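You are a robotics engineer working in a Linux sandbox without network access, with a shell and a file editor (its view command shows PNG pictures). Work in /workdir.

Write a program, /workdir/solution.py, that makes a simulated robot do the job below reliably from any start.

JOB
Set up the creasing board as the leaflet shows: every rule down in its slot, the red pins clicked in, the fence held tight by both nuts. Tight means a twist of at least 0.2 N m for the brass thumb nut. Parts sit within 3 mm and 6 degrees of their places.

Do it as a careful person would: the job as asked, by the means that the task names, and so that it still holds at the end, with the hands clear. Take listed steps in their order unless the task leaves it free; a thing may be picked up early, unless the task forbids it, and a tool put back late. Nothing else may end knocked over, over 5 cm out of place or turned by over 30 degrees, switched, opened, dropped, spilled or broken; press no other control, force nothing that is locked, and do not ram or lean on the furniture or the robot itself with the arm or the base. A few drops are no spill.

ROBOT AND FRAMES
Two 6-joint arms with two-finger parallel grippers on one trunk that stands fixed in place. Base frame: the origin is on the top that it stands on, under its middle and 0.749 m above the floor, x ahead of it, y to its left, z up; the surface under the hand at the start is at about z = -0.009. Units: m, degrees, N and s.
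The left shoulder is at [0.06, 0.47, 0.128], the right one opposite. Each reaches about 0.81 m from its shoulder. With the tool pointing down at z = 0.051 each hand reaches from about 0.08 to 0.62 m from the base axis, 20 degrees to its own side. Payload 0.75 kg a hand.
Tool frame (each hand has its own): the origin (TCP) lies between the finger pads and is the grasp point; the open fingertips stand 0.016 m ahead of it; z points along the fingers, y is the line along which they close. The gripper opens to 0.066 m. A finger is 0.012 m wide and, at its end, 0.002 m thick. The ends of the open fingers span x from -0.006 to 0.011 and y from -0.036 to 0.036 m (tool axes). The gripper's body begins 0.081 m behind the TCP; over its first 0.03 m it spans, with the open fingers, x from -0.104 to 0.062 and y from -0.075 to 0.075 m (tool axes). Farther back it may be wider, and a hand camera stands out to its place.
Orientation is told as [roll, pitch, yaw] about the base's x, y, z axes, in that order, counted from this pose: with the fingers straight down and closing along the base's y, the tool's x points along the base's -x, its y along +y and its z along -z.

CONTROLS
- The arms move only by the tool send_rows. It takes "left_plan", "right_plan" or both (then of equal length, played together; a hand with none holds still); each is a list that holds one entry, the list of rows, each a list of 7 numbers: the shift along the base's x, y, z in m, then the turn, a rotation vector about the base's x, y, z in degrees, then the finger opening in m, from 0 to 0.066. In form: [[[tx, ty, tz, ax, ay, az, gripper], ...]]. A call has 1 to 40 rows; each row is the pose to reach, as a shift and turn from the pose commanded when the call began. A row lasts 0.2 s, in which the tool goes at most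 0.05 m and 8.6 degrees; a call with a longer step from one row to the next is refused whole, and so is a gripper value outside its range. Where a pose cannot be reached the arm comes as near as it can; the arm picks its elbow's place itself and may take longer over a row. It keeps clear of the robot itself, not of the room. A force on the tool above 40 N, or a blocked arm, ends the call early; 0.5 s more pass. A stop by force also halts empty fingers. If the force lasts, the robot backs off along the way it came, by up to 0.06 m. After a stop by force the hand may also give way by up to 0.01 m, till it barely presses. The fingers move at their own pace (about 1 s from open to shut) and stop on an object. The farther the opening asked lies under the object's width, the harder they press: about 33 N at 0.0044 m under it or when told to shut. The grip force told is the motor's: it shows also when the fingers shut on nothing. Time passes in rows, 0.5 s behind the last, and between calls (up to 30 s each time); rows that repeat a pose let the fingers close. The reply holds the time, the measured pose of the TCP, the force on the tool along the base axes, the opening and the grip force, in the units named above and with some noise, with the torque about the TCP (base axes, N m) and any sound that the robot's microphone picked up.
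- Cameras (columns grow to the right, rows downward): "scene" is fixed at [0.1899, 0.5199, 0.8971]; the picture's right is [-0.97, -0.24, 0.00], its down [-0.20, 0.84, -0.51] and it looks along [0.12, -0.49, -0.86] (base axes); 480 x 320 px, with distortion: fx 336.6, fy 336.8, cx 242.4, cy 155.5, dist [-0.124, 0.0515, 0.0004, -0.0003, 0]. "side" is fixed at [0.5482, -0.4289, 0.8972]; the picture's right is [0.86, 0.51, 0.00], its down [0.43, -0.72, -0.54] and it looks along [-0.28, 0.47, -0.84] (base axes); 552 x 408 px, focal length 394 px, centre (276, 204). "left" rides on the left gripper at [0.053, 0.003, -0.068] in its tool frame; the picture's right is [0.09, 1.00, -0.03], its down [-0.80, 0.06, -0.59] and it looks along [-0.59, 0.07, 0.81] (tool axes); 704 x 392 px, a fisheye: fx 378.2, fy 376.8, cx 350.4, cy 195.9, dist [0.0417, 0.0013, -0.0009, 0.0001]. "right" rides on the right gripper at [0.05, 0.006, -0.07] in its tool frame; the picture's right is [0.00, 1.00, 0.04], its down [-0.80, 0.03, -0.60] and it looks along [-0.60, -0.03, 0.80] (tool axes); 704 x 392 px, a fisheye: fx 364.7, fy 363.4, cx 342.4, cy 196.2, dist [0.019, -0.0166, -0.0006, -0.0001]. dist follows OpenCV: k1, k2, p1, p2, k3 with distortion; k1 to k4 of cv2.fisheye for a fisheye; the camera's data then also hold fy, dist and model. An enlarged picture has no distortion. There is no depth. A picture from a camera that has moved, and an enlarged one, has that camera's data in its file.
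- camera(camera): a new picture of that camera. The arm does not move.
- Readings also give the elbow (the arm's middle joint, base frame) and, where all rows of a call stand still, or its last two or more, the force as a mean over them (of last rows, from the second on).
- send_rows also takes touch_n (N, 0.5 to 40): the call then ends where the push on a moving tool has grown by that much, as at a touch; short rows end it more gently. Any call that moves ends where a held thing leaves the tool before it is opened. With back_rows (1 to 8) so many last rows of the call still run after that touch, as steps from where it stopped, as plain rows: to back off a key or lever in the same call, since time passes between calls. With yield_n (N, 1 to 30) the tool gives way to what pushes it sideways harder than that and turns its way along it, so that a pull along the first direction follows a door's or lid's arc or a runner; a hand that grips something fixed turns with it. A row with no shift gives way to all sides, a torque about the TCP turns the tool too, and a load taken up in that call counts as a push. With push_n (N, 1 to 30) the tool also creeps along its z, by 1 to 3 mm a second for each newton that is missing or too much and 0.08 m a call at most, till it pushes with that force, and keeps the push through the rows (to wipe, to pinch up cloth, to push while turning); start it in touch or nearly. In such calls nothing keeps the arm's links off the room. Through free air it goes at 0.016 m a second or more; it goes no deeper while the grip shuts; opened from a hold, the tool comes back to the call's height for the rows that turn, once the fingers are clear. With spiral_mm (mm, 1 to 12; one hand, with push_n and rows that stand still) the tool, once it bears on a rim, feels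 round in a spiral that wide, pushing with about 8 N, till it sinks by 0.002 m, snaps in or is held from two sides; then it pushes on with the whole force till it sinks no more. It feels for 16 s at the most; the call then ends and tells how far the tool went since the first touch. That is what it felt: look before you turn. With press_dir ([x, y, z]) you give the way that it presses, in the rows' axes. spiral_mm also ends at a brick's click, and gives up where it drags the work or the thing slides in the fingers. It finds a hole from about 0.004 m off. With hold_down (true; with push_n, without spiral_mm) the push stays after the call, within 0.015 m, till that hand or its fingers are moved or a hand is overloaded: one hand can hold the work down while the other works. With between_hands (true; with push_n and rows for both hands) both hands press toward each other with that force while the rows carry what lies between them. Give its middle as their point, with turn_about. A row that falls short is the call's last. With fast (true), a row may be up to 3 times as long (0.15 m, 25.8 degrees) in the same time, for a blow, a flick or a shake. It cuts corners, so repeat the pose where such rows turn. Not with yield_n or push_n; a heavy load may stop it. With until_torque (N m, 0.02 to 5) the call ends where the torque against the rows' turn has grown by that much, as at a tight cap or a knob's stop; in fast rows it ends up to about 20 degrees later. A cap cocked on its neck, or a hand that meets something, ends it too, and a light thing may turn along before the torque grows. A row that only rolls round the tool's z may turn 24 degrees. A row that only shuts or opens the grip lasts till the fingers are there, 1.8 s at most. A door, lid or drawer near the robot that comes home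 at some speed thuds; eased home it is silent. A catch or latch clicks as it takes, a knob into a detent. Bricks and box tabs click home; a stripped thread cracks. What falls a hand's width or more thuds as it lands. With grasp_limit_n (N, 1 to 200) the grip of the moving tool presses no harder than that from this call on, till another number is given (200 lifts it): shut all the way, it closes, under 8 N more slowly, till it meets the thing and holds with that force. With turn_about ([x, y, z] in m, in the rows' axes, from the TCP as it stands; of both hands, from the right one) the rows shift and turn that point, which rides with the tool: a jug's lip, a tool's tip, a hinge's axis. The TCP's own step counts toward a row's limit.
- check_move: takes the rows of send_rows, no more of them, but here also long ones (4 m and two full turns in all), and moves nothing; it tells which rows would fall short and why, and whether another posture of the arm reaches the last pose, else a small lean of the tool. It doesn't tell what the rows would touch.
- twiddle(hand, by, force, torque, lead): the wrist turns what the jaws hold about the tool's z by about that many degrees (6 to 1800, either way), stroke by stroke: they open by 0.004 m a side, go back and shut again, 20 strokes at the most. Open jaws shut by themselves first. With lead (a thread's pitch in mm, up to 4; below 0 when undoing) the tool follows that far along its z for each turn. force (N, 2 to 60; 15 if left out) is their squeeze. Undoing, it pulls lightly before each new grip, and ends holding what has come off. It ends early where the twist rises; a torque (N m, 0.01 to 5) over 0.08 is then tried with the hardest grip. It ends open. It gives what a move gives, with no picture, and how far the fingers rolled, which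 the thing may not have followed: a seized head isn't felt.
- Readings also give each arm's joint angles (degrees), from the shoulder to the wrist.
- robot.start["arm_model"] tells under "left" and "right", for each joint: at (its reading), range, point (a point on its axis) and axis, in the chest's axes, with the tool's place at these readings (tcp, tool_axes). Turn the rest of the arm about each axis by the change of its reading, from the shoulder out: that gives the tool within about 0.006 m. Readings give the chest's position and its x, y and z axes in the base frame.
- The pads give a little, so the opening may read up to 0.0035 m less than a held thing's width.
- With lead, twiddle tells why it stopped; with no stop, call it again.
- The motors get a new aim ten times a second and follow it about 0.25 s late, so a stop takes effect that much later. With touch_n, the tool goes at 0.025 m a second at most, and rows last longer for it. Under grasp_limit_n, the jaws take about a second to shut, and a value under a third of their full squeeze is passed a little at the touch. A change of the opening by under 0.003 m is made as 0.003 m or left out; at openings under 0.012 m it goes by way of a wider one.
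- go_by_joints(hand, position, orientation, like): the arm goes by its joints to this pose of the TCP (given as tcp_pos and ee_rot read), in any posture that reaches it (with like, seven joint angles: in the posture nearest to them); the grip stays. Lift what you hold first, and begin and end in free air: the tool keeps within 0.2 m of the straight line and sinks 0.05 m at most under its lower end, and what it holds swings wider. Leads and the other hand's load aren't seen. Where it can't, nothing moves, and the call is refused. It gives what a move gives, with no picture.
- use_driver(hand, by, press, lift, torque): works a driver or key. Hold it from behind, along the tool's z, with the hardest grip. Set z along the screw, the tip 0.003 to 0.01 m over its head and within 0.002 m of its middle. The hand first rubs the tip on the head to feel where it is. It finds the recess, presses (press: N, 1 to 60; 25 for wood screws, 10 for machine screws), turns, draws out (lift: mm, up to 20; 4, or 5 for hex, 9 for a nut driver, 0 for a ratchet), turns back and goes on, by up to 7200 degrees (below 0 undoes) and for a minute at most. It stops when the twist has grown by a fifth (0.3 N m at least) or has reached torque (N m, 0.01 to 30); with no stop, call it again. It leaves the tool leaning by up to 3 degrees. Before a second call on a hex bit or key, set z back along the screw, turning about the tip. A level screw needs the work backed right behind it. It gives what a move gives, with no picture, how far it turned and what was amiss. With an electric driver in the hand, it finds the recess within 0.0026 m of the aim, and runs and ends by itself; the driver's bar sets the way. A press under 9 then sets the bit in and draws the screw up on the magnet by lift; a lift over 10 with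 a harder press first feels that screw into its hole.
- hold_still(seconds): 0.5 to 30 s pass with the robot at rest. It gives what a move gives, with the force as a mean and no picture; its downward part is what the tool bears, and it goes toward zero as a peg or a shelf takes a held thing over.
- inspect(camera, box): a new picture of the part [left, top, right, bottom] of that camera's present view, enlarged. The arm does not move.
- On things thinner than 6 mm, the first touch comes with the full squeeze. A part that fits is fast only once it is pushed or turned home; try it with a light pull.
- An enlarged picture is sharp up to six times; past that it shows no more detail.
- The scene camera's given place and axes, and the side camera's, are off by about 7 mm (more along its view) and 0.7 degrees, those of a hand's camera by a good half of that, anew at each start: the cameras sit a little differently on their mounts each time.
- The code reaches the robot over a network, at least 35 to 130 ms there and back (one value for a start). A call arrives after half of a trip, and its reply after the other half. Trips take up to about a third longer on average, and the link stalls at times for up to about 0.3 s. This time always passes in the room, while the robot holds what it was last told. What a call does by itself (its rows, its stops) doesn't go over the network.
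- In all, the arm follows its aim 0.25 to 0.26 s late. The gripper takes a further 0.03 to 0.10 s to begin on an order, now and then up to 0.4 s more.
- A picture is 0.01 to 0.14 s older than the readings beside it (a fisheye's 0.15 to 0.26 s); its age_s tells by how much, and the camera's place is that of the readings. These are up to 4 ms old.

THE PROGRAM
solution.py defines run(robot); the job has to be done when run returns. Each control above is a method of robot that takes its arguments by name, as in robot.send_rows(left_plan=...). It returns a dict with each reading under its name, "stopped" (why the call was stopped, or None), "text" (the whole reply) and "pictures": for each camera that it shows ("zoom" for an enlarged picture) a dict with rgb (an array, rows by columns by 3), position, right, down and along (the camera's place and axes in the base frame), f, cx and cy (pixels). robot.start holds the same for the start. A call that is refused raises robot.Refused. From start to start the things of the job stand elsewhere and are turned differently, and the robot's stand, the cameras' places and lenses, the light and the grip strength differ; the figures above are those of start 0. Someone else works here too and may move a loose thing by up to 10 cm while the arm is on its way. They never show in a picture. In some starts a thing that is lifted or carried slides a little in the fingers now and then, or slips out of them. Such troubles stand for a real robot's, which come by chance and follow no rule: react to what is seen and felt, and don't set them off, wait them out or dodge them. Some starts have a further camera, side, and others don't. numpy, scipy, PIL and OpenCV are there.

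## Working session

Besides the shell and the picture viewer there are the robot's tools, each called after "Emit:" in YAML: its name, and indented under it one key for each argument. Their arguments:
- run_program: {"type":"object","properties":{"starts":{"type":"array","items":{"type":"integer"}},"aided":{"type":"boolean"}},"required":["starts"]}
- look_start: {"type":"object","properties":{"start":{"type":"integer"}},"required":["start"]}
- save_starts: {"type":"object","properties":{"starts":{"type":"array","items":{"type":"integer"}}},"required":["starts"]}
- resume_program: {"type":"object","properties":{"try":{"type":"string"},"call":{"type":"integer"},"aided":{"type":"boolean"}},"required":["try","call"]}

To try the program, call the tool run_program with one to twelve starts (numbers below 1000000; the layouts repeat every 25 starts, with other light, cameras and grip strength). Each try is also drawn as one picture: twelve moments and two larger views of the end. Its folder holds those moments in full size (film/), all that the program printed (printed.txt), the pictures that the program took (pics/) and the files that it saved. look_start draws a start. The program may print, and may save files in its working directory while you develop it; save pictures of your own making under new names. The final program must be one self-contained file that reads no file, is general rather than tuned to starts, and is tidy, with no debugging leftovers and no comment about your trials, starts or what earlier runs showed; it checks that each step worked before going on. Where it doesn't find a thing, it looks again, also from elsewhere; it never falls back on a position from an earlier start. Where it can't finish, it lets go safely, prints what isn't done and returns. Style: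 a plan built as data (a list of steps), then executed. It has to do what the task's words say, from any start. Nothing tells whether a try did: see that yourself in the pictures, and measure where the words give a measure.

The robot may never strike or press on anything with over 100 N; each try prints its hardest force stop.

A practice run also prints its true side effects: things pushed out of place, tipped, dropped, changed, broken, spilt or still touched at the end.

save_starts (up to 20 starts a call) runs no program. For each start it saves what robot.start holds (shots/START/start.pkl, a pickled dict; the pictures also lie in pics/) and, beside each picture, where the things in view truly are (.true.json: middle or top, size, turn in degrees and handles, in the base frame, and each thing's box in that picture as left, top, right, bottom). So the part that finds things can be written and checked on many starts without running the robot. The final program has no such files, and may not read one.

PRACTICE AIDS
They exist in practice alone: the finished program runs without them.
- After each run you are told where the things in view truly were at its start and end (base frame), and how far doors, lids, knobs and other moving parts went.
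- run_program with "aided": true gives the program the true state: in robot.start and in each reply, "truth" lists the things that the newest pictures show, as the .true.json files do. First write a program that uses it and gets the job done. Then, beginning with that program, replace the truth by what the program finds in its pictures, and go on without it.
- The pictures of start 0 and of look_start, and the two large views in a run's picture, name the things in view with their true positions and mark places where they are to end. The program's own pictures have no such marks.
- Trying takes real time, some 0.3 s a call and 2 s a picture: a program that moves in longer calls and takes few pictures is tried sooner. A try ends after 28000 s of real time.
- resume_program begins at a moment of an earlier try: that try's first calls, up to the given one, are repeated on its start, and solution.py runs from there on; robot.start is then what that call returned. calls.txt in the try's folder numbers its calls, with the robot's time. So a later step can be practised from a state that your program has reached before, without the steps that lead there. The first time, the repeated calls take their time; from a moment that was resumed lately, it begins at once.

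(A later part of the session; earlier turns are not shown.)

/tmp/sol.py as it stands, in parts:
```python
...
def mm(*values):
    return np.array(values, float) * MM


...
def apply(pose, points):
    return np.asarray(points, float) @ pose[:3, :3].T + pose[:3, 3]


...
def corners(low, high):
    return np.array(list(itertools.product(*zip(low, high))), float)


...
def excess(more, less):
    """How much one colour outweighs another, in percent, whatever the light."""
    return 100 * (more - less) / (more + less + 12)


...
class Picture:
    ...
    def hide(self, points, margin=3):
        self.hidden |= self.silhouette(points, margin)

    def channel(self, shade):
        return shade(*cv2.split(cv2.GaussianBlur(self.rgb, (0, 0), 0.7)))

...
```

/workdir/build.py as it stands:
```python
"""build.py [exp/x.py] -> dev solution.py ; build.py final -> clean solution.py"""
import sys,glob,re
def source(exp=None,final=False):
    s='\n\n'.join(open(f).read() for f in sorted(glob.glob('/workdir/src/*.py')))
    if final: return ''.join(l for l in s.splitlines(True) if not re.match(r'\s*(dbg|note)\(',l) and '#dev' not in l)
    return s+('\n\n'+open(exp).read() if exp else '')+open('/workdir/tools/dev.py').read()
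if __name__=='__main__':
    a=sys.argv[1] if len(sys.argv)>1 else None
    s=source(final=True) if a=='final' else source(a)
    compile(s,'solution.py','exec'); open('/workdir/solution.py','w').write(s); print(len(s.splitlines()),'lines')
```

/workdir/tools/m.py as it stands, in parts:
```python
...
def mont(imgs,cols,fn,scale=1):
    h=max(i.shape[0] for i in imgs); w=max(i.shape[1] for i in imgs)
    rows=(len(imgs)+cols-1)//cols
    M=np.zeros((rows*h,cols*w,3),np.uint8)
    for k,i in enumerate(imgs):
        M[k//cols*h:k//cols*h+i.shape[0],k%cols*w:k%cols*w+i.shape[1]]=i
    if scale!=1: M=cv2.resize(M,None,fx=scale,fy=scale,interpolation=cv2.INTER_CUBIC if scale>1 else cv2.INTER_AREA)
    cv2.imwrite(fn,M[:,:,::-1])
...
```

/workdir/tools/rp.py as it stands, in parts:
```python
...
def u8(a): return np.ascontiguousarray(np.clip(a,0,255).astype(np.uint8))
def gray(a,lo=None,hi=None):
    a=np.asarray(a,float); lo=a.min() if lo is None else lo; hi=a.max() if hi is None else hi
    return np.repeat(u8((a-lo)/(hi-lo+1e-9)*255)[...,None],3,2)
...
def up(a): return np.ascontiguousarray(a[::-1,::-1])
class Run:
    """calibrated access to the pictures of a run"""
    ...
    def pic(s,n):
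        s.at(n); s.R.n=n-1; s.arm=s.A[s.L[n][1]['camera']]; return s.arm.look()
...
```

```bash
cd /workdir; for s in 19 1; do echo == $s; awk '$1>52 || $1!~/^[0-9]+$/' runs/019_start$s/dbg.txt | grep -v -E 'fingers|worst|errors|view ' | cut -c1-200 | head -75; done
```

```text
== 19
  53 fence 0.79
  58    creep 4 [  1.92  -0.91 -15.06  -0.02  -0.01  -0.23] owed 5.41 [-2.6 -2.1  9.1]
  59 grip 0.00 [ 4.63 -1.3   0.31  0.38 -0.32 -0.4 ]
  62 in hand 0.14 [-0.   -0.82 -0.02  0.01  0.   -0.01]
  63 board 169 0.99 [-0.12  0.19 -0.16  0.    0.02  0.04]
  74    creep 11 [  0.25   0.26 -22.41  -0.31   0.12  -0.23] owed 7.23 [-3.3 -5.5  0. ]
  83 stereo thumb nut [0.86 0.75] [ 375.07 -259.04    5.63] tilt 2.47
  92    creep 8 [-0.24  0.45 -0.3   0.06  0.17 -0.08] owed 0.79 [1.  0.3 3.1]
  93 grip 25.20 [ 0.2  0.1 -0.9 -0.  -0.  -0. ]
  96 in hand 0.24 [-0.1  -0.26  0.12  0.03  0.24 -0.33]
  96 [ 0.49  0.36 10.79]
  97 board 74 1.00 [-0.03 -0.16  0.16  0.   -0.   -0.02]
 107    creep 10 [ 0.4   0.19 -6.46  0.03  0.03 -0.1 ] owed 3.70 [-1.7 -3.   9.2]
 108 span 150 0.42
 110 turn 150 [ 0.32  0.33  5.95  0.29 -0.25  0.2 ] [-3.3 -6.6  3.5] [ 0.15 -0.33  0.07] 25.20
 112 [[-0.004, 0.01], [0.037, 0.051]]
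 116 regrip [-0.21 -0.61  3.55 -0.09 -0.04 -0.2 ] 25.40
 118 turn 300 [-0.01  0.83  2.87  0.16 -0.1   0.3 ] [-0.4  1.9 -8.9] [-0.08  0.14  0.05] 25.40
 120 turn 450 [ 0.62 -0.45  2.63  0.07 -0.09  0.59] [-1.9 -7.2  2.2] [-0.08 -0.28  0.09] 25.20
 125 regrip [-0.11 -0.6   1.14 -0.21  0.11  0.1 ] 25.20
 127 turn 600 [-0.1   0.43  0.78  0.29 -0.05  0.29] [-0.8 -1.1 -6.8] [0.2  0.07 0.  ] 25.20
 128 turn 630 [ 0.12  0.6   0.77  0.45 -0.11  0.29] [-2.1 -6.7  0.8] [ 0.09 -0.09  0.03] 25.20
 129 turn 660 [ 0.29  0.46  0.66  0.36 -0.14  0.09] [ -3.3 -10.3   0.1] [ 0.06 -0.07  0.02] 25.20
 130 turn 690 [ 0.48  0.16  0.65  0.4  -0.29  0.29] [ -2.9 -10.1  -0.3] [ 0.05 -0.07  0.04] 25.20
 131 turn 720 [ 0.55 -0.07  0.63  0.04 -0.05 -0.01] [ -3.8 -10.    0.3] [ 0.34 -0.15  0.06] 25.20
 132 turn 750 [ 0.52 -0.34  0.43 -0.03 -0.09  0.09] [ -3.9 -12.4   0.4] [ 0.24 -0.15  0.06] 25.20
 137 regrip [ 0.9   0.01 -0.14  0.07  0.07  0.1 ] 25.20
 138 turn 780 [ 0.83 -0.25 -0.24 -0.04 -0.02  0.09] [1.8 6.  3. ] [-0.01 -0.11  0.05] 25.20
 139 turn 810 [ 0.63 -0.45 -0.33  0.03  0.05  0.39] [ 4.  10.  -0.1] [-0.15  0.01  0.01] 25.20
 140 turn 840 [ 0.26 -0.52 -0.43 -0.02 -0.    0.29] [-0.4 -2.1 -0.9] [ 0.11 -0.16  0.1 ] 25.20
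 141 turn 870 [ 0.09 -0.55 -0.43 -0.04 -0.12  0.09] [-1.8 -4.6  1.3] [0.1  0.04 0.  ] 25.20
 142 turn 900 [-0.21 -0.26 -0.55 -0.12  0.01  0.2 ] [ -5.7 -15.8   0.2] [ 0.21 -0.09  0.02] 25.20
 143 turn 930 [-0.28  0.01 -0.65 -0.04  0.02 -0.  ] [-0.5 -1.5 -0.2] [-0.27  0.13  0.04] 25.20
 144 turn 960 [-0.22  0.27 -0.66  0.03  0.01  0.29] [ -5.3 -13.4   0.6] [ 0.2  -0.19  0.09] 25.20
 145 turn 990 [-0.53  0.46 -0.66  0.13 -0.18  0.39] [ -4.5 -12.2   0.6] [ 0.02 -0.06  0.06] 25.20
 146 turn 1020 [-0.15  0.54 -0.76  0.12  0.01  0.19] [2.  3.1 3.2] [-0.2   0.17  0.  ] 25.20
 147 turn 1050 [ 0.11  0.47 -0.86  0.07 -0.08  0.19] [-0.6 -2.8 -0.7] [-0.11  0.05  0.08] 25.20
 152 regrip [ 1.2   0.51 -0.03  0.27 -0.02 -0.21] 25.20
 153 turn 1080 [ 1.33 -0.15 -0.22  0.28 -0.17  0.09] [3.  5.8 3.1] [ 0.21 -0.06  0.01] 25.20
 154 turn 1110 [ 1.13 -0.65 -0.23 -0.1   0.   -0.01] [-0.1 -0.9  1.9] [0.25 0.04 0.03] 25.20
 155 turn 1140 [ 0.66 -1.02 -0.34 -0.3   0.03  0.29] [-0.2 -2.6  0.1] [0.23 0.02 0.03] 25.20
 156 turn 1170 [ 0.1  -1.25 -0.35 -0.3   0.24  0.29] [1.1 0.3 2.3] [0.18 0.13 0.01] 25.20
 157 turn 1200 [-0.5  -1.06 -0.45 -0.1   0.32  0.2 ] [3.3 8.5 8. ] [-0.28  0.27 -0.02] 25.20
 158 turn 1230 [-1.18 -0.4  -0.45 -0.02  0.15  0.4 ] [-4.9 -8.7 -1.2] [-0.09 -0.02  0.08] 25.20
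 159 turn 1260 [-1.22  0.27 -0.55  0.12  0.13  0.29] [0.8 2.4 0. ] [-0.2   0.01  0.07] 25.20
 160 turn 1290 [-0.92  0.76 -0.65  0.29 -0.03  0.29] [0.9 4.5 0.3] [-0.42  0.03  0.07] 25.20
 161 turn 1320 [-0.35  1.14 -0.75  0.32 -0.09  0.49] [2.8 8.1 3.9] [-0.24  0.04  0.06] 25.20
 162 turn 1350 [ 0.42  1.17 -0.74  0.36 -0.04  0.39] [-2.  -5.2  0.2] [-0.12 -0.15  0.08] 25.20
 164 [[-0.004, 0.01], [0.034, 0.048]]
 168 regrip [-0.21 -0.59 -0.35 -0.07  0.1  -0.1 ] 25.40
 169 turn 1380 [-0.48 -0.45 -0.44 -0.17  0.16  0.3 ] [-0.6 -4.   1.4] [-0.03  0.12  0.06] 25.40
 170 turn 1410 [-0.47 -0.05 -0.53 -0.06  0.09  0.59] [ 0.7  1.7 -1.2] [-0.21  0.2  -0.01] 25.40
 171 turn 1440 [-0.54  0.18 -0.62  0.06  0.06  0.39] [-0.7 -1.5 -3.3] [-0.09  0.14 -0.01] 25.40
 172 turn 1470 [-0.31  0.15 -0.72  0.13  0.11  0.19] [ -3.9 -10.9   0.3] [0.34 0.14 0.  ] 25.40
 173 turn 1500 [-0.    0.24 -0.73  0.23  0.07  0.59] [-1.1 -1.8  1.2] [-0.22  0.11  0.07] 25.40
 174 turn 1530 [ 0.22  0.51 -0.74  0.25 -0.03  0.59] [ 0.  -1.   1.4] [ 0.11 -0.11  0.06] 25.40
 175 turn 1560 [ 0.39  0.37 -0.84  0.35 -0.05  0.49] [0.7 2.2 2.8] [-0.09  0.02  0.06] 25.40
 176 turn 1590 [ 0.58  0.37 -0.95  0.35 -0.17  0.59] [ -4.4 -10.    0. ] [ 0.26 -0.26  0.1 ] 25.40
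 177 turn 1620 [ 0.65  0.14 -1.07 -0.04 -0.12  0.39] [ -4.1 -12.5   0.6] [ 0.21 -0.27  0.08] 25.20
 178 turn 1650 [ 0.62 -0.33 -1.17 -0.15 -0.01  0.09] [-3.3 -9.7  2.4] [ 0.22 -0.12  0.04] 25.20
 183 regrip [-0.52 -0.78 -2.96 -0.29  0.05  0.1 ] 25.40
 184 turn 1680 [-0.78 -0.44 -3.34 -0.27  0.15  0.39] [ 3.8 10.8  2.1] [-0.43  0.18  0.05] 25.40
 185 turn 1710 [-0.78  0.27 -3.43 -0.12  0.21  0.79] [ 3.   5.5 -0.9] [-0.31  0.23  0.02] 25.40
 186 turn 1740 [-0.64  0.7  -3.51  0.15  0.26  0.48] [ 4.7 11.5  0.6] [-0.27  0.12  0.  ] 25.40
 187 turn 1770 [-0.41  0.96 -3.41  0.24  0.02  0.39] [-0.3  0.9 -5.4] [0.14 0.16 0.  ] 25.40
 188 turn 1800 [ 0.19  0.66 -3.62  0.38 -0.09  0.59] [-0.3 -0.5 -5.8] [-0.08  0.06  0.03] 25.40
 189 turn 1830 [ 0.52  0.92 -3.74  0.18  0.05  0.49] [0.  1.6 4.9] [ 0.23 -0.03  0.04] 25.40
 190 turn 1860 [ 0.89  0.39 -3.65  0.25 -0.07  0.59] [-0.1 -2.4  1.1] [ 0.26 -0.12  0.03] 25.40
 191 turn 1890 [ 1.18 -0.02 -3.67  0.07 -0.06  0.48] [1.1 0.5 2.8] [ 0.25 -0.03  0.04] 25.40
 192 turn 1920 [ 0.95 -0.54 -3.78 -0.08  0.09  0.78] [-2.7 -8.6 -0.5] [ 0.22 -0.36  0.08] 25.40
 193 turn 1950 [ 0.72 -0.91 -4.08 -0.15 -0.02  0.39] [1.6 0.9 5.5] [0.22 0.06 0.  ] 25.40
 198 regrip [ 1.1   0.32 -2.23  0.15  0.13  0.09] 25.20
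 199 turn 1980 [ 1.13 -0.24 -2.43  0.17 -0.09  0.29] [3.  6.5 8.2] [-0.25  0.22 -0.01] 25.20
 200 turn 2010 [ 0.83 -0.84 -2.33  0.08 -0.07 -0.02] [4.4 9.4 7.1] [-0.21  0.22  0.01] 25.20
 201 turn 2040 [ 0.36 -1.01 -2.43 -0.1  -0.06  0.08] [-2.  -6.5  1.4] [0.18 0.09 0.05] 25.20
== 1
  58    creep 7 [0.24 0.45 0.26 0.11 0.16 0.08] owed 0.10 [ 0.5 -0.3  3.3]
  59 grip 23.70 [-0.18 -0.46 -1.74  0.21  0.01  0.12]
  60                                ~~~~^^^^^^^^
  File "solution.py", line 787, in lift
    def lift(p,h): return shift(h*Z)@p
                          ~~~~~~~~~~^~
ValueError: matmul: Input operand 1 does not have enough dimensions (has 0, gufunc core with signature (n?,k),(k,m?)->(n?,m?) requires 1)

  68 stereo thumb nut [0.88 0.72] [ 267.28 -362.65    1.09] tilt 1.90
  76    creep 7 [ 0.67 -0.4  -0.21 -0.22 -0.06 -0.28] owed 0.00 [0.5 0.2 4.3]
  77 grip 25.20 [-0.06 -0.71 -0.38 -0.35 -0.   -0.69]
  80 in hand 0.90 [-0.54 -0.38 -0.13 -0.1   0.07 -0.79]
  80 [-0.13 -0.29 11.49]
  81 board 106 0.99 [0.02 0.2  0.23 0.02 0.   0.02]
  90    creep 9 [  0.14  -0.5  -15.19  -0.42   0.2    0.1 ] owed 7.63 [1.5 1.6 1.8]
  91 span 75 15.98
  92 turn 75 [-1.3   0.11 12.55 -0.16  0.23  0.05] [-10.3 -16.8  -2. ] [ 0.22 -0.03  0.05] 25.20
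  94 [[-0.007, 0.007], [0.035, 0.049]]
  97 regrip [ 1.52  0.99 11.61  0.23 -0.53 -0.31] 25.20
  99 turn 225 [-0.48  0.23 10.57  0.18  0.08  0.3 ] [-10.8 -15.8  -0.3] [0.18 0.07 0.09] 25.20
 103 regrip [ 1.85  0.7   8.79  0.42 -0.24  0.03] 25.20
 105 turn 375 [-0.54  0.5   7.57  0.18  0.7  -0.61] [-6.6 -9.2 -0.5] [0.12 0.02 0.02] 25.20
 109 regrip [ 2.66 -0.6   5.78  0.45  0.22 -0.42] 25.20
 111 turn 525 [-1.93  0.55  4.96  0.21  0.38  0.31] [-10.8 -16.   -0.4] [ 0.27 -0.14  0.1 ] 25.20
 115 regrip [ 0.45  0.88  4.27  0.02 -0.21 -0.14] 25.20
 117 turn 675 [-0.16 -0.64  3.46  0.26  0.25  0.16] [-11.  -14.8   0.6] [ 0.34 -0.19  0.08] 25.20
 119 [[-0.007, 0.007], [0.033, 0.047]]
 122 regrip [ 1.46 -0.51  3.15  0.19 -0.07 -0.12] 25.20
 124 turn 825 [-0.98  0.04  2.05 -0.13  0.51 -0.31] [6.6 9.4 7.7] [-0.31  0.13  0.  ] 25.20
 128 regrip [ 0.02  1.18  1.58  0.11 -0.12  0.28] 25.20
 130 turn 975 [ 0.88 -0.96  0.11 -0.    0.58 -0.27] [-12.2 -17.7  -0.6] [0.18 0.07 0.07] 25.20
 134 regrip [ 1.1   0.67 -0.22  0.04  0.3   0.08] 25.20
 135 turn 1005 [-0.12 -1.06 -0.29 -0.32  0.61  0.13] [7.9 6.  5.8] [-0.21  0.39  0.15] 25.20
 136 turn 1035 [-0.55 -1.37 -0.71 -0.09  0.58 -0.  ] [5.  4.1 4.7] [-0.2   0.41  0.09] 25.20
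 137 turn 1065 [-0.46 -1.18 -1.06 -0.1   0.65 -0.47] [-13.4 -15.9   3.1] [0.2  0.11 0.02] 25.20
 138 turn 1095 [-0.62 -1.35 -1.28 -0.05  0.66 -0.61] [-12.8 -18.7   2.1] [ 0.33 -0.01 -0.02] 25.20
 139 turn 1125 [-0.63 -0.82 -1.23  0.21  0.37  0.16] [-12.1 -17.3   1.4] [0.11 0.05 0.08] 25.20
 143 regrip [ 0.87  0.38 -0.71  0.02  0.16 -0.03] 25.20
 144 turn 1155 [ 0.01 -0.98 -1.35  0.03  0.26 -0.05] [11.4 10.1  3.4] [-0.32  0.25  0.16] 25.20
 145 turn 1185 [-0.56 -1.44 -1.72 -0.04  0.44 -0.22] [7.6 6.4 4.3] [-0.16  0.42  0.12] 25.20
 146 turn 1215 [-0.86 -1.33 -1.88  0.07  0.39 -0.64] [ 1.2 -0.3  5.3] [-0.11  0.38  0.01] 25.20
 147 turn 1245 [-0.91 -1.12 -1.91  0.05  0.49 -0.26] [-12.3 -16.9   1.9] [0.28 0.01 0.06] 25.20
 148 turn 1275 [-0.82 -0.71 -1.92  0.16  0.29  0.38] [-10.4 -16.5  -0.6] [ 0.22 -0.03  0.1 ] 25.20
 150 [[-0.007, 0.007], [0.031, 0.045]]
 153 regrip [ 0.67  0.31 -3.46  0.31  0.13 -0.13] 25.20
 154 turn 1305 [-0.09 -0.5  -3.63 -0.08  0.36  0.29] [10.8 10.9  1.6] [-0.07  0.28  0.14] 25.20
 155 turn 1335 [-0.56 -1.16 -3.89  0.33  0.3   0.03] [10.7 10.7  1.4] [-0.08  0.42  0.08] 25.20
 156 turn 1365 [-0.65 -1.37 -4.17  0.32  0.26  0.15] [-7.6 -9.6 -0.4] [ 0.41 -0.07  0.01] 25.20
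 157 turn 1395 [-0.64 -1.28 -4.27  0.25  0.42 -0.07] [ -7.1 -12.9   0. ] [ 0.42 -0.02  0.05] 25.20
 158 turn 1425 [-0.52 -0.7  -4.37  0.33  0.44  0.42] [ -9.4 -12.9  -0.2] [ 0.18 -0.09  0.1 ] 25.20
 162 regrip [ 0.09  0.1  -3.82  0.2  -0.04  0.25] 25.20
 163 turn 1455 [-0.41 -0.62 -4.42 -0.11  0.74  0.31] [9.4 7.6 3.5] [-0.12  0.32  0.13] 25.20
 164 turn 1485 [-0.39 -0.88 -4.5  -0.19  0.85  0.16] [3.7 3.5 3.5] [-0.09  0.29  0.06] 25.20
 165 turn 1515 [-0.31 -1.05 -4.69 -0.02  0.72 -0.41] [ -9.5 -11.4   1.6] [0.33 0.08 0.  ] 25.20
 166 turn 1545 [-0.52 -1.31 -5.09 -0.05  0.57 -0.48] [ -9.  -11.7   3.1] [ 0.12  0.05 -0.01] 25.20
 167 turn 1575 [-0.26 -0.83 -5.05  0.    0.53 -0.73] [-11.7 -18.8  -0.4] [ 0.41 -0.1   0.08] 25.20
 171 regrip [ 1.06  0.19 -4.66  0.3   0.48 -0.05] 25.20
 172 turn 1605 [-0.26 -1.45 -4.74  0.05  0.19  0.26] [10.6 10.1  3.7] [-0.3   0.29  0.18] 25.20
 173 turn 1635 [-0.54 -1.5  -5.14  0.06  0.42  0.01] [7.3 6.4 3.2] [-0.12  0.39  0.08] 25.20
 174 turn 1665 [-1.03 -1.73 -5.39 -0.1   0.69 -0.02] [-10.8 -14.9   1.5] [ 0.34 -0.04  0.  ] 25.20
 175 turn 1695 [-1.21 -1.38 -5.41  0.06  0.39 -0.22] [-10.3 -15.1   0.4] [ 0.41 -0.02  0.04] 25.20
 176 turn 1725 [-1.1  -0.69 -5.49  0.08  0.32  0.27] [-11.5 -16.8   0.8] [ 0.18 -0.02  0.05] 25.20
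 180 regrip [ 0.48 -0.   -5.49  0.1  -0.23  0.34] 25.20
 181 turn 1755 [-0.19 -0.96 -6.06 -0.43  0.89  0.15] [7.7 6.8 4.9] [-0.13  0.35  0.15] 25.20
 182 turn 1785 [-0.46 -1.01 -6.14 -0.46  0.96 -0.15] [4.6 3.5 3.2] [-0.13  0.32  0.04] 25.20
 183 turn 1815 [-0.5  -1.27 -6.73 -0.26  0.9  -0.65] [-10.  -11.6   1.7] [0.28 0.12 0.05] 25.20
 184 turn 1845 [-0.53 -1.04 -6.74 -0.26  0.84 -0.75] [-12.3 -16.6   2.7] [0.32 0.   0.03] 25.20
 185 turn 1875 [-0.51 -0.79 -6.82  0.3   0.29 -0.27] [-11.1 -15.7   0.3] [ 0.2  -0.12  0.03] 25.20
 187 [[-0.007, 0.007], [0.03, 0.044]]
 190 regrip [ 0.19  0.19 -6.09 -0.02  0.24 -0.14] 25.20
 191 turn 1905 [-0.55 -0.75 -6.62 -0.05  0.16  0.06] [8.7 6.2 5.1] [-0.22  0.43  0.14] 25.20
 192 turn 1935 [-0.37 -1.22 -6.87 -0.25  0.23 -0.19] [5.5 5.5 4.1] [-0.14  0.39  0.09] 25.20
 193 turn 1965 [-0.69 -1.1  -6.97 -0.    0.35 -0.44] [-13.1 -15.7   2.9] [0.29 0.03 0.01] 25.20
 194 turn 1995 [-0.51 -1.19 -7.36 -0.14  0.46 -0.49] [-13.6 -17.1   2.1] [ 0.29 -0.01  0.04] 25.20
 195 turn 2025 [-0.41 -1.09 -7.43 -0.04  0.22 -0.46] [-13.3 -18.4   1.8] [0.28 0.01 0.06] 25.20
```

```bash
cd /workdir && for s in 19 1; do echo == $s; grep -n -B7 -E 'stereo thumb|cpu|Trouble' runs/019_start$s/dbg.txt | tail -n +9 | cut -c1-130 | tail -18; done; grep -h '!' runs/019_start*/dbg.txt; ls -la --time-style=full-iso runs/018_start*/solution.py runs/018_start*/dbg.txt runs/019_start*/solution.py runs/019_start*/dbg.txt | cut -c30-
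```

```text
== 19
113- 208 ^^^^^^^^^^^^^^^^
114-  File "solution.py", line 401, in send
115:    raise Trouble(f"the {self.side} arm was stopped: {reply['stopped'] or 'out of reach'}")
116:<run_path>.Trouble: the right arm was stopped: stopped in row 4 (right hand): the held thing left the tool; the commanded pose
117-
118: 216 stereo thumb nut [0.87 0.74] [ 112.21 -126.68    4.58] tilt 3.01
--
198- 353 turn 2160 [  0.22   0.15 -10.94  -0.01  -0.47   1.66] [ 2.   2.8 -3.5] [-0.18  0.21  0.25] 23.60
199- 354 turn 2190 [  0.34  -0.31 -13.06  -0.03   0.03   0.77] [ -5.  -10.5  -0.6] [0.28 0.   0.19] 23.00
200- 355 turn 2220 [ -5.68   0.19 -13.69  -0.46   0.26   1.7 ] [-10.3 -18.2   2.5] [0.25 0.03 0.26] 22.60
201- 356    ! {'stopped in row 8 (right hand)': 'the held thing left the tool; the commanded pose is now the measured one'}
202- 356    STOP stopped in row 8 (right hand): the held thing left the tool; the commanded pose is now the measured one
203- 356 ^^^^^^^^^^^^^^^^
204-  File "solution.py", line 401, in send
205:    raise Trouble(f"the {self.side} arm was stopped: {reply['stopped'] or 'out of reach'}")
206:<run_path>.Trouble: the right arm was stopped: stopped in row 8 (right hand): the held thing left the tool; the commanded pose
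207-
208: 360 cpu 11.04
== 1
119- 219 turn 2385 [  0.25  -6.52 -18.81  -1.13   0.54   0.9 ] [ 2.7 -1.2  4.7] [-0.07  0.36  0.28] 16.60
120- 220    ! {'stopped in row 5 (right hand)': 'the held thing left the tool; the commanded pose is now the measured one'}
121- 220    STOP stopped in row 5 (right hand): the held thing left the tool; the commanded pose is now the measured one
122- 220 ^^^^^^^^^^^^^^^^
123-  File "solution.py", line 401, in send
124:    raise Trouble(f"the {self.side} arm was stopped: {reply['stopped'] or 'out of reach'}")
125:<run_path>.Trouble: the right arm was stopped: stopped in row 5 (right hand): the held thing left the tool; the commanded pose
126-
127: 228 stereo thumb nut [0.88 0.75] [ 165.19 -269.07    0.79] tilt 1.10
--
129- 237 grip 25.50 [-0.5   0.26 -0.03  0.2   0.19  0.39]
130- 238                                ~~~~^^^^^^^^
131-  File "solution.py", line 787, in lift
132-    def lift(p,h): return shift(h*Z)@p
133-                          ~~~~~~~~~~^~
134-ValueError: matmul: Input operand 1 does not have enough dimensions (has 0, gufunc core with signature (n?,k),(k,m?)->(n?,m?) 
135-
136: 242 cpu 8.79
 220    ! {'stopped in row 5 (right hand)': 'the held thing left the tool; the commanded pose is now the measured one'}
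 208    ! {'stopped in row 4 (right hand)': 'the held thing left the tool; the commanded pose is now the measured one'}
 356    ! {'stopped in row 8 (right hand)': 'the held thing left the tool; the commanded pose is now the measured one'}
4 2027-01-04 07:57:26.110097726 +0000 runs/018_start13/dbg.txt
5 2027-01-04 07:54:25.414012447 +0000 runs/018_start13/solution.py
3 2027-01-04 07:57:44.831904491 +0000 runs/018_start19/dbg.txt
5 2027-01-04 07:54:24.846352591 +0000 runs/018_start19/solution.py
9 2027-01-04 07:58:09.426364055 +0000 runs/018_start3/dbg.txt
5 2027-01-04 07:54:24.679409951 +0000 runs/018_start3/solution.py
5 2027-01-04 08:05:14.428211953 +0000 runs/019_start1/dbg.txt
4 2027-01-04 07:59:21.279968122 +0000 runs/019_start1/solution.py
3 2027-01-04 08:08:42.419977725 +0000 runs/019_start19/dbg.txt
4 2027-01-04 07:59:20.073206074 +0000 runs/019_start19/solution.py
```

```bash
cd /workdir
cat > /tmp/h.py <<'E'
import sys; sys.path.insert(0,'/workdir/tools')
from rp import *
ims=[]
for r,idx in(('015_start9',(-1,-7)),('014_start10',(-4,)),('014_start17',(-4,))):
    U=Run(r)
    for i in idx:
        p=U.pic(U.pics[i]); ims.append(np.vstack([up(u8(p.rgb)),up(gray(p.channel(lambda r,g,b:excess(r,b)),-10,50))]))
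mont(ims,4,'/workdir/v/a.png',0.52)
E
python3 /tmp/h.py
```

```text
(no output)
```

View /workdir/v/a.png

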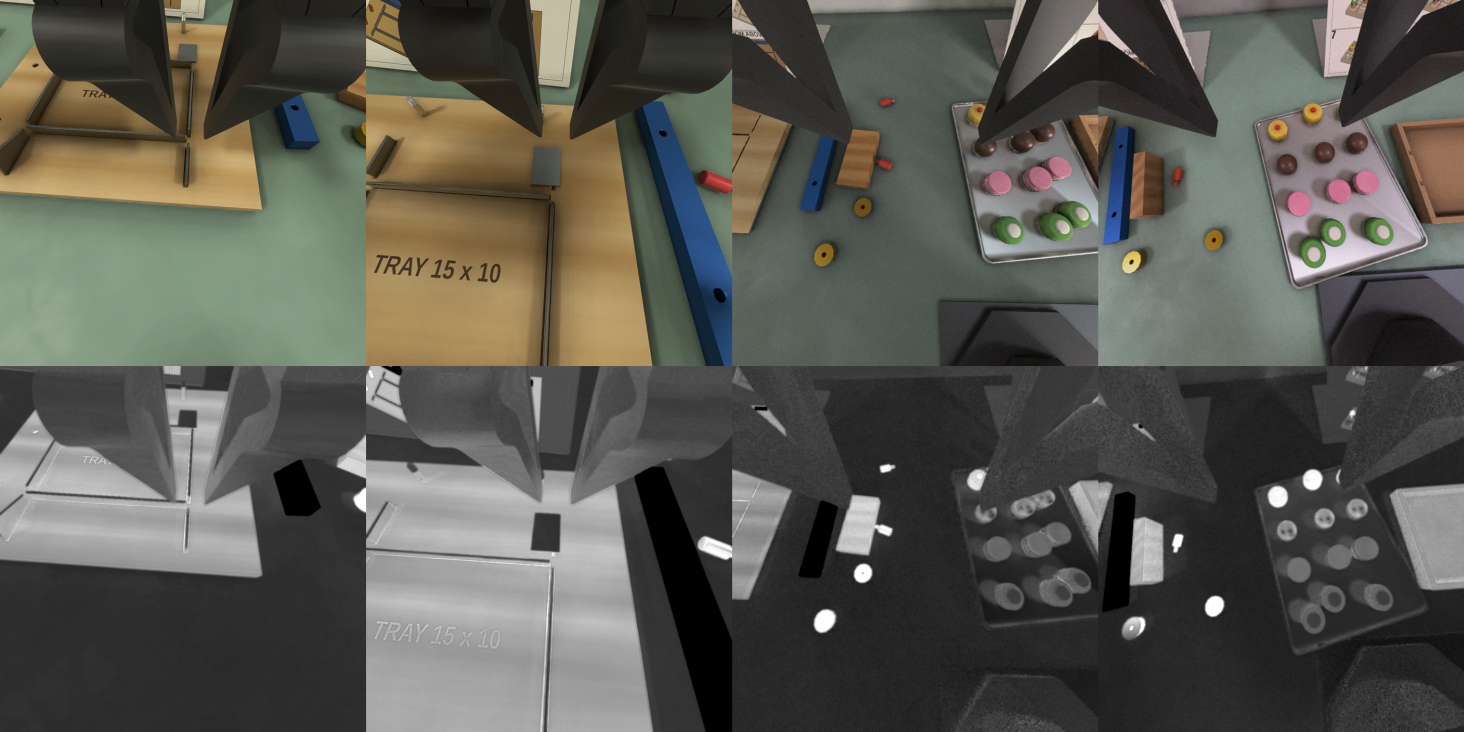

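```bash
cd /workdir && cat > /tmp/h.py <<'E'
import sys; sys.path.insert(0,'/workdir/tools')
from rp import *
ims=[]
for r,n in(('018_start3',133),('018_start3',166),('018_start13',139),('019_start19',96),('019_start19',112),('019_start1',80),('019_start19',97),('018_start3',91)):
    U=Run(r); p=U.pic(n); a=U.arm
    for s in(-1,1): p.hide(apply(a.pose,(corners(mm(-25,8,-62),mm(19,48,-41))+a.width/2*Y)*[1,s,1]))
    o=u8(p.rgb); cv2.drawContours(o,cv2.findContours(p.hidden,cv2.RETR_LIST,cv2.CHAIN_APPROX_SIMPLE)[0],-1,(255,0,255),2); ims.append(up(o))
mont(ims,4,'/workdir/v/a.png',0.5)
E
python3 /tmp/h.py
```

```text
(no output)
```

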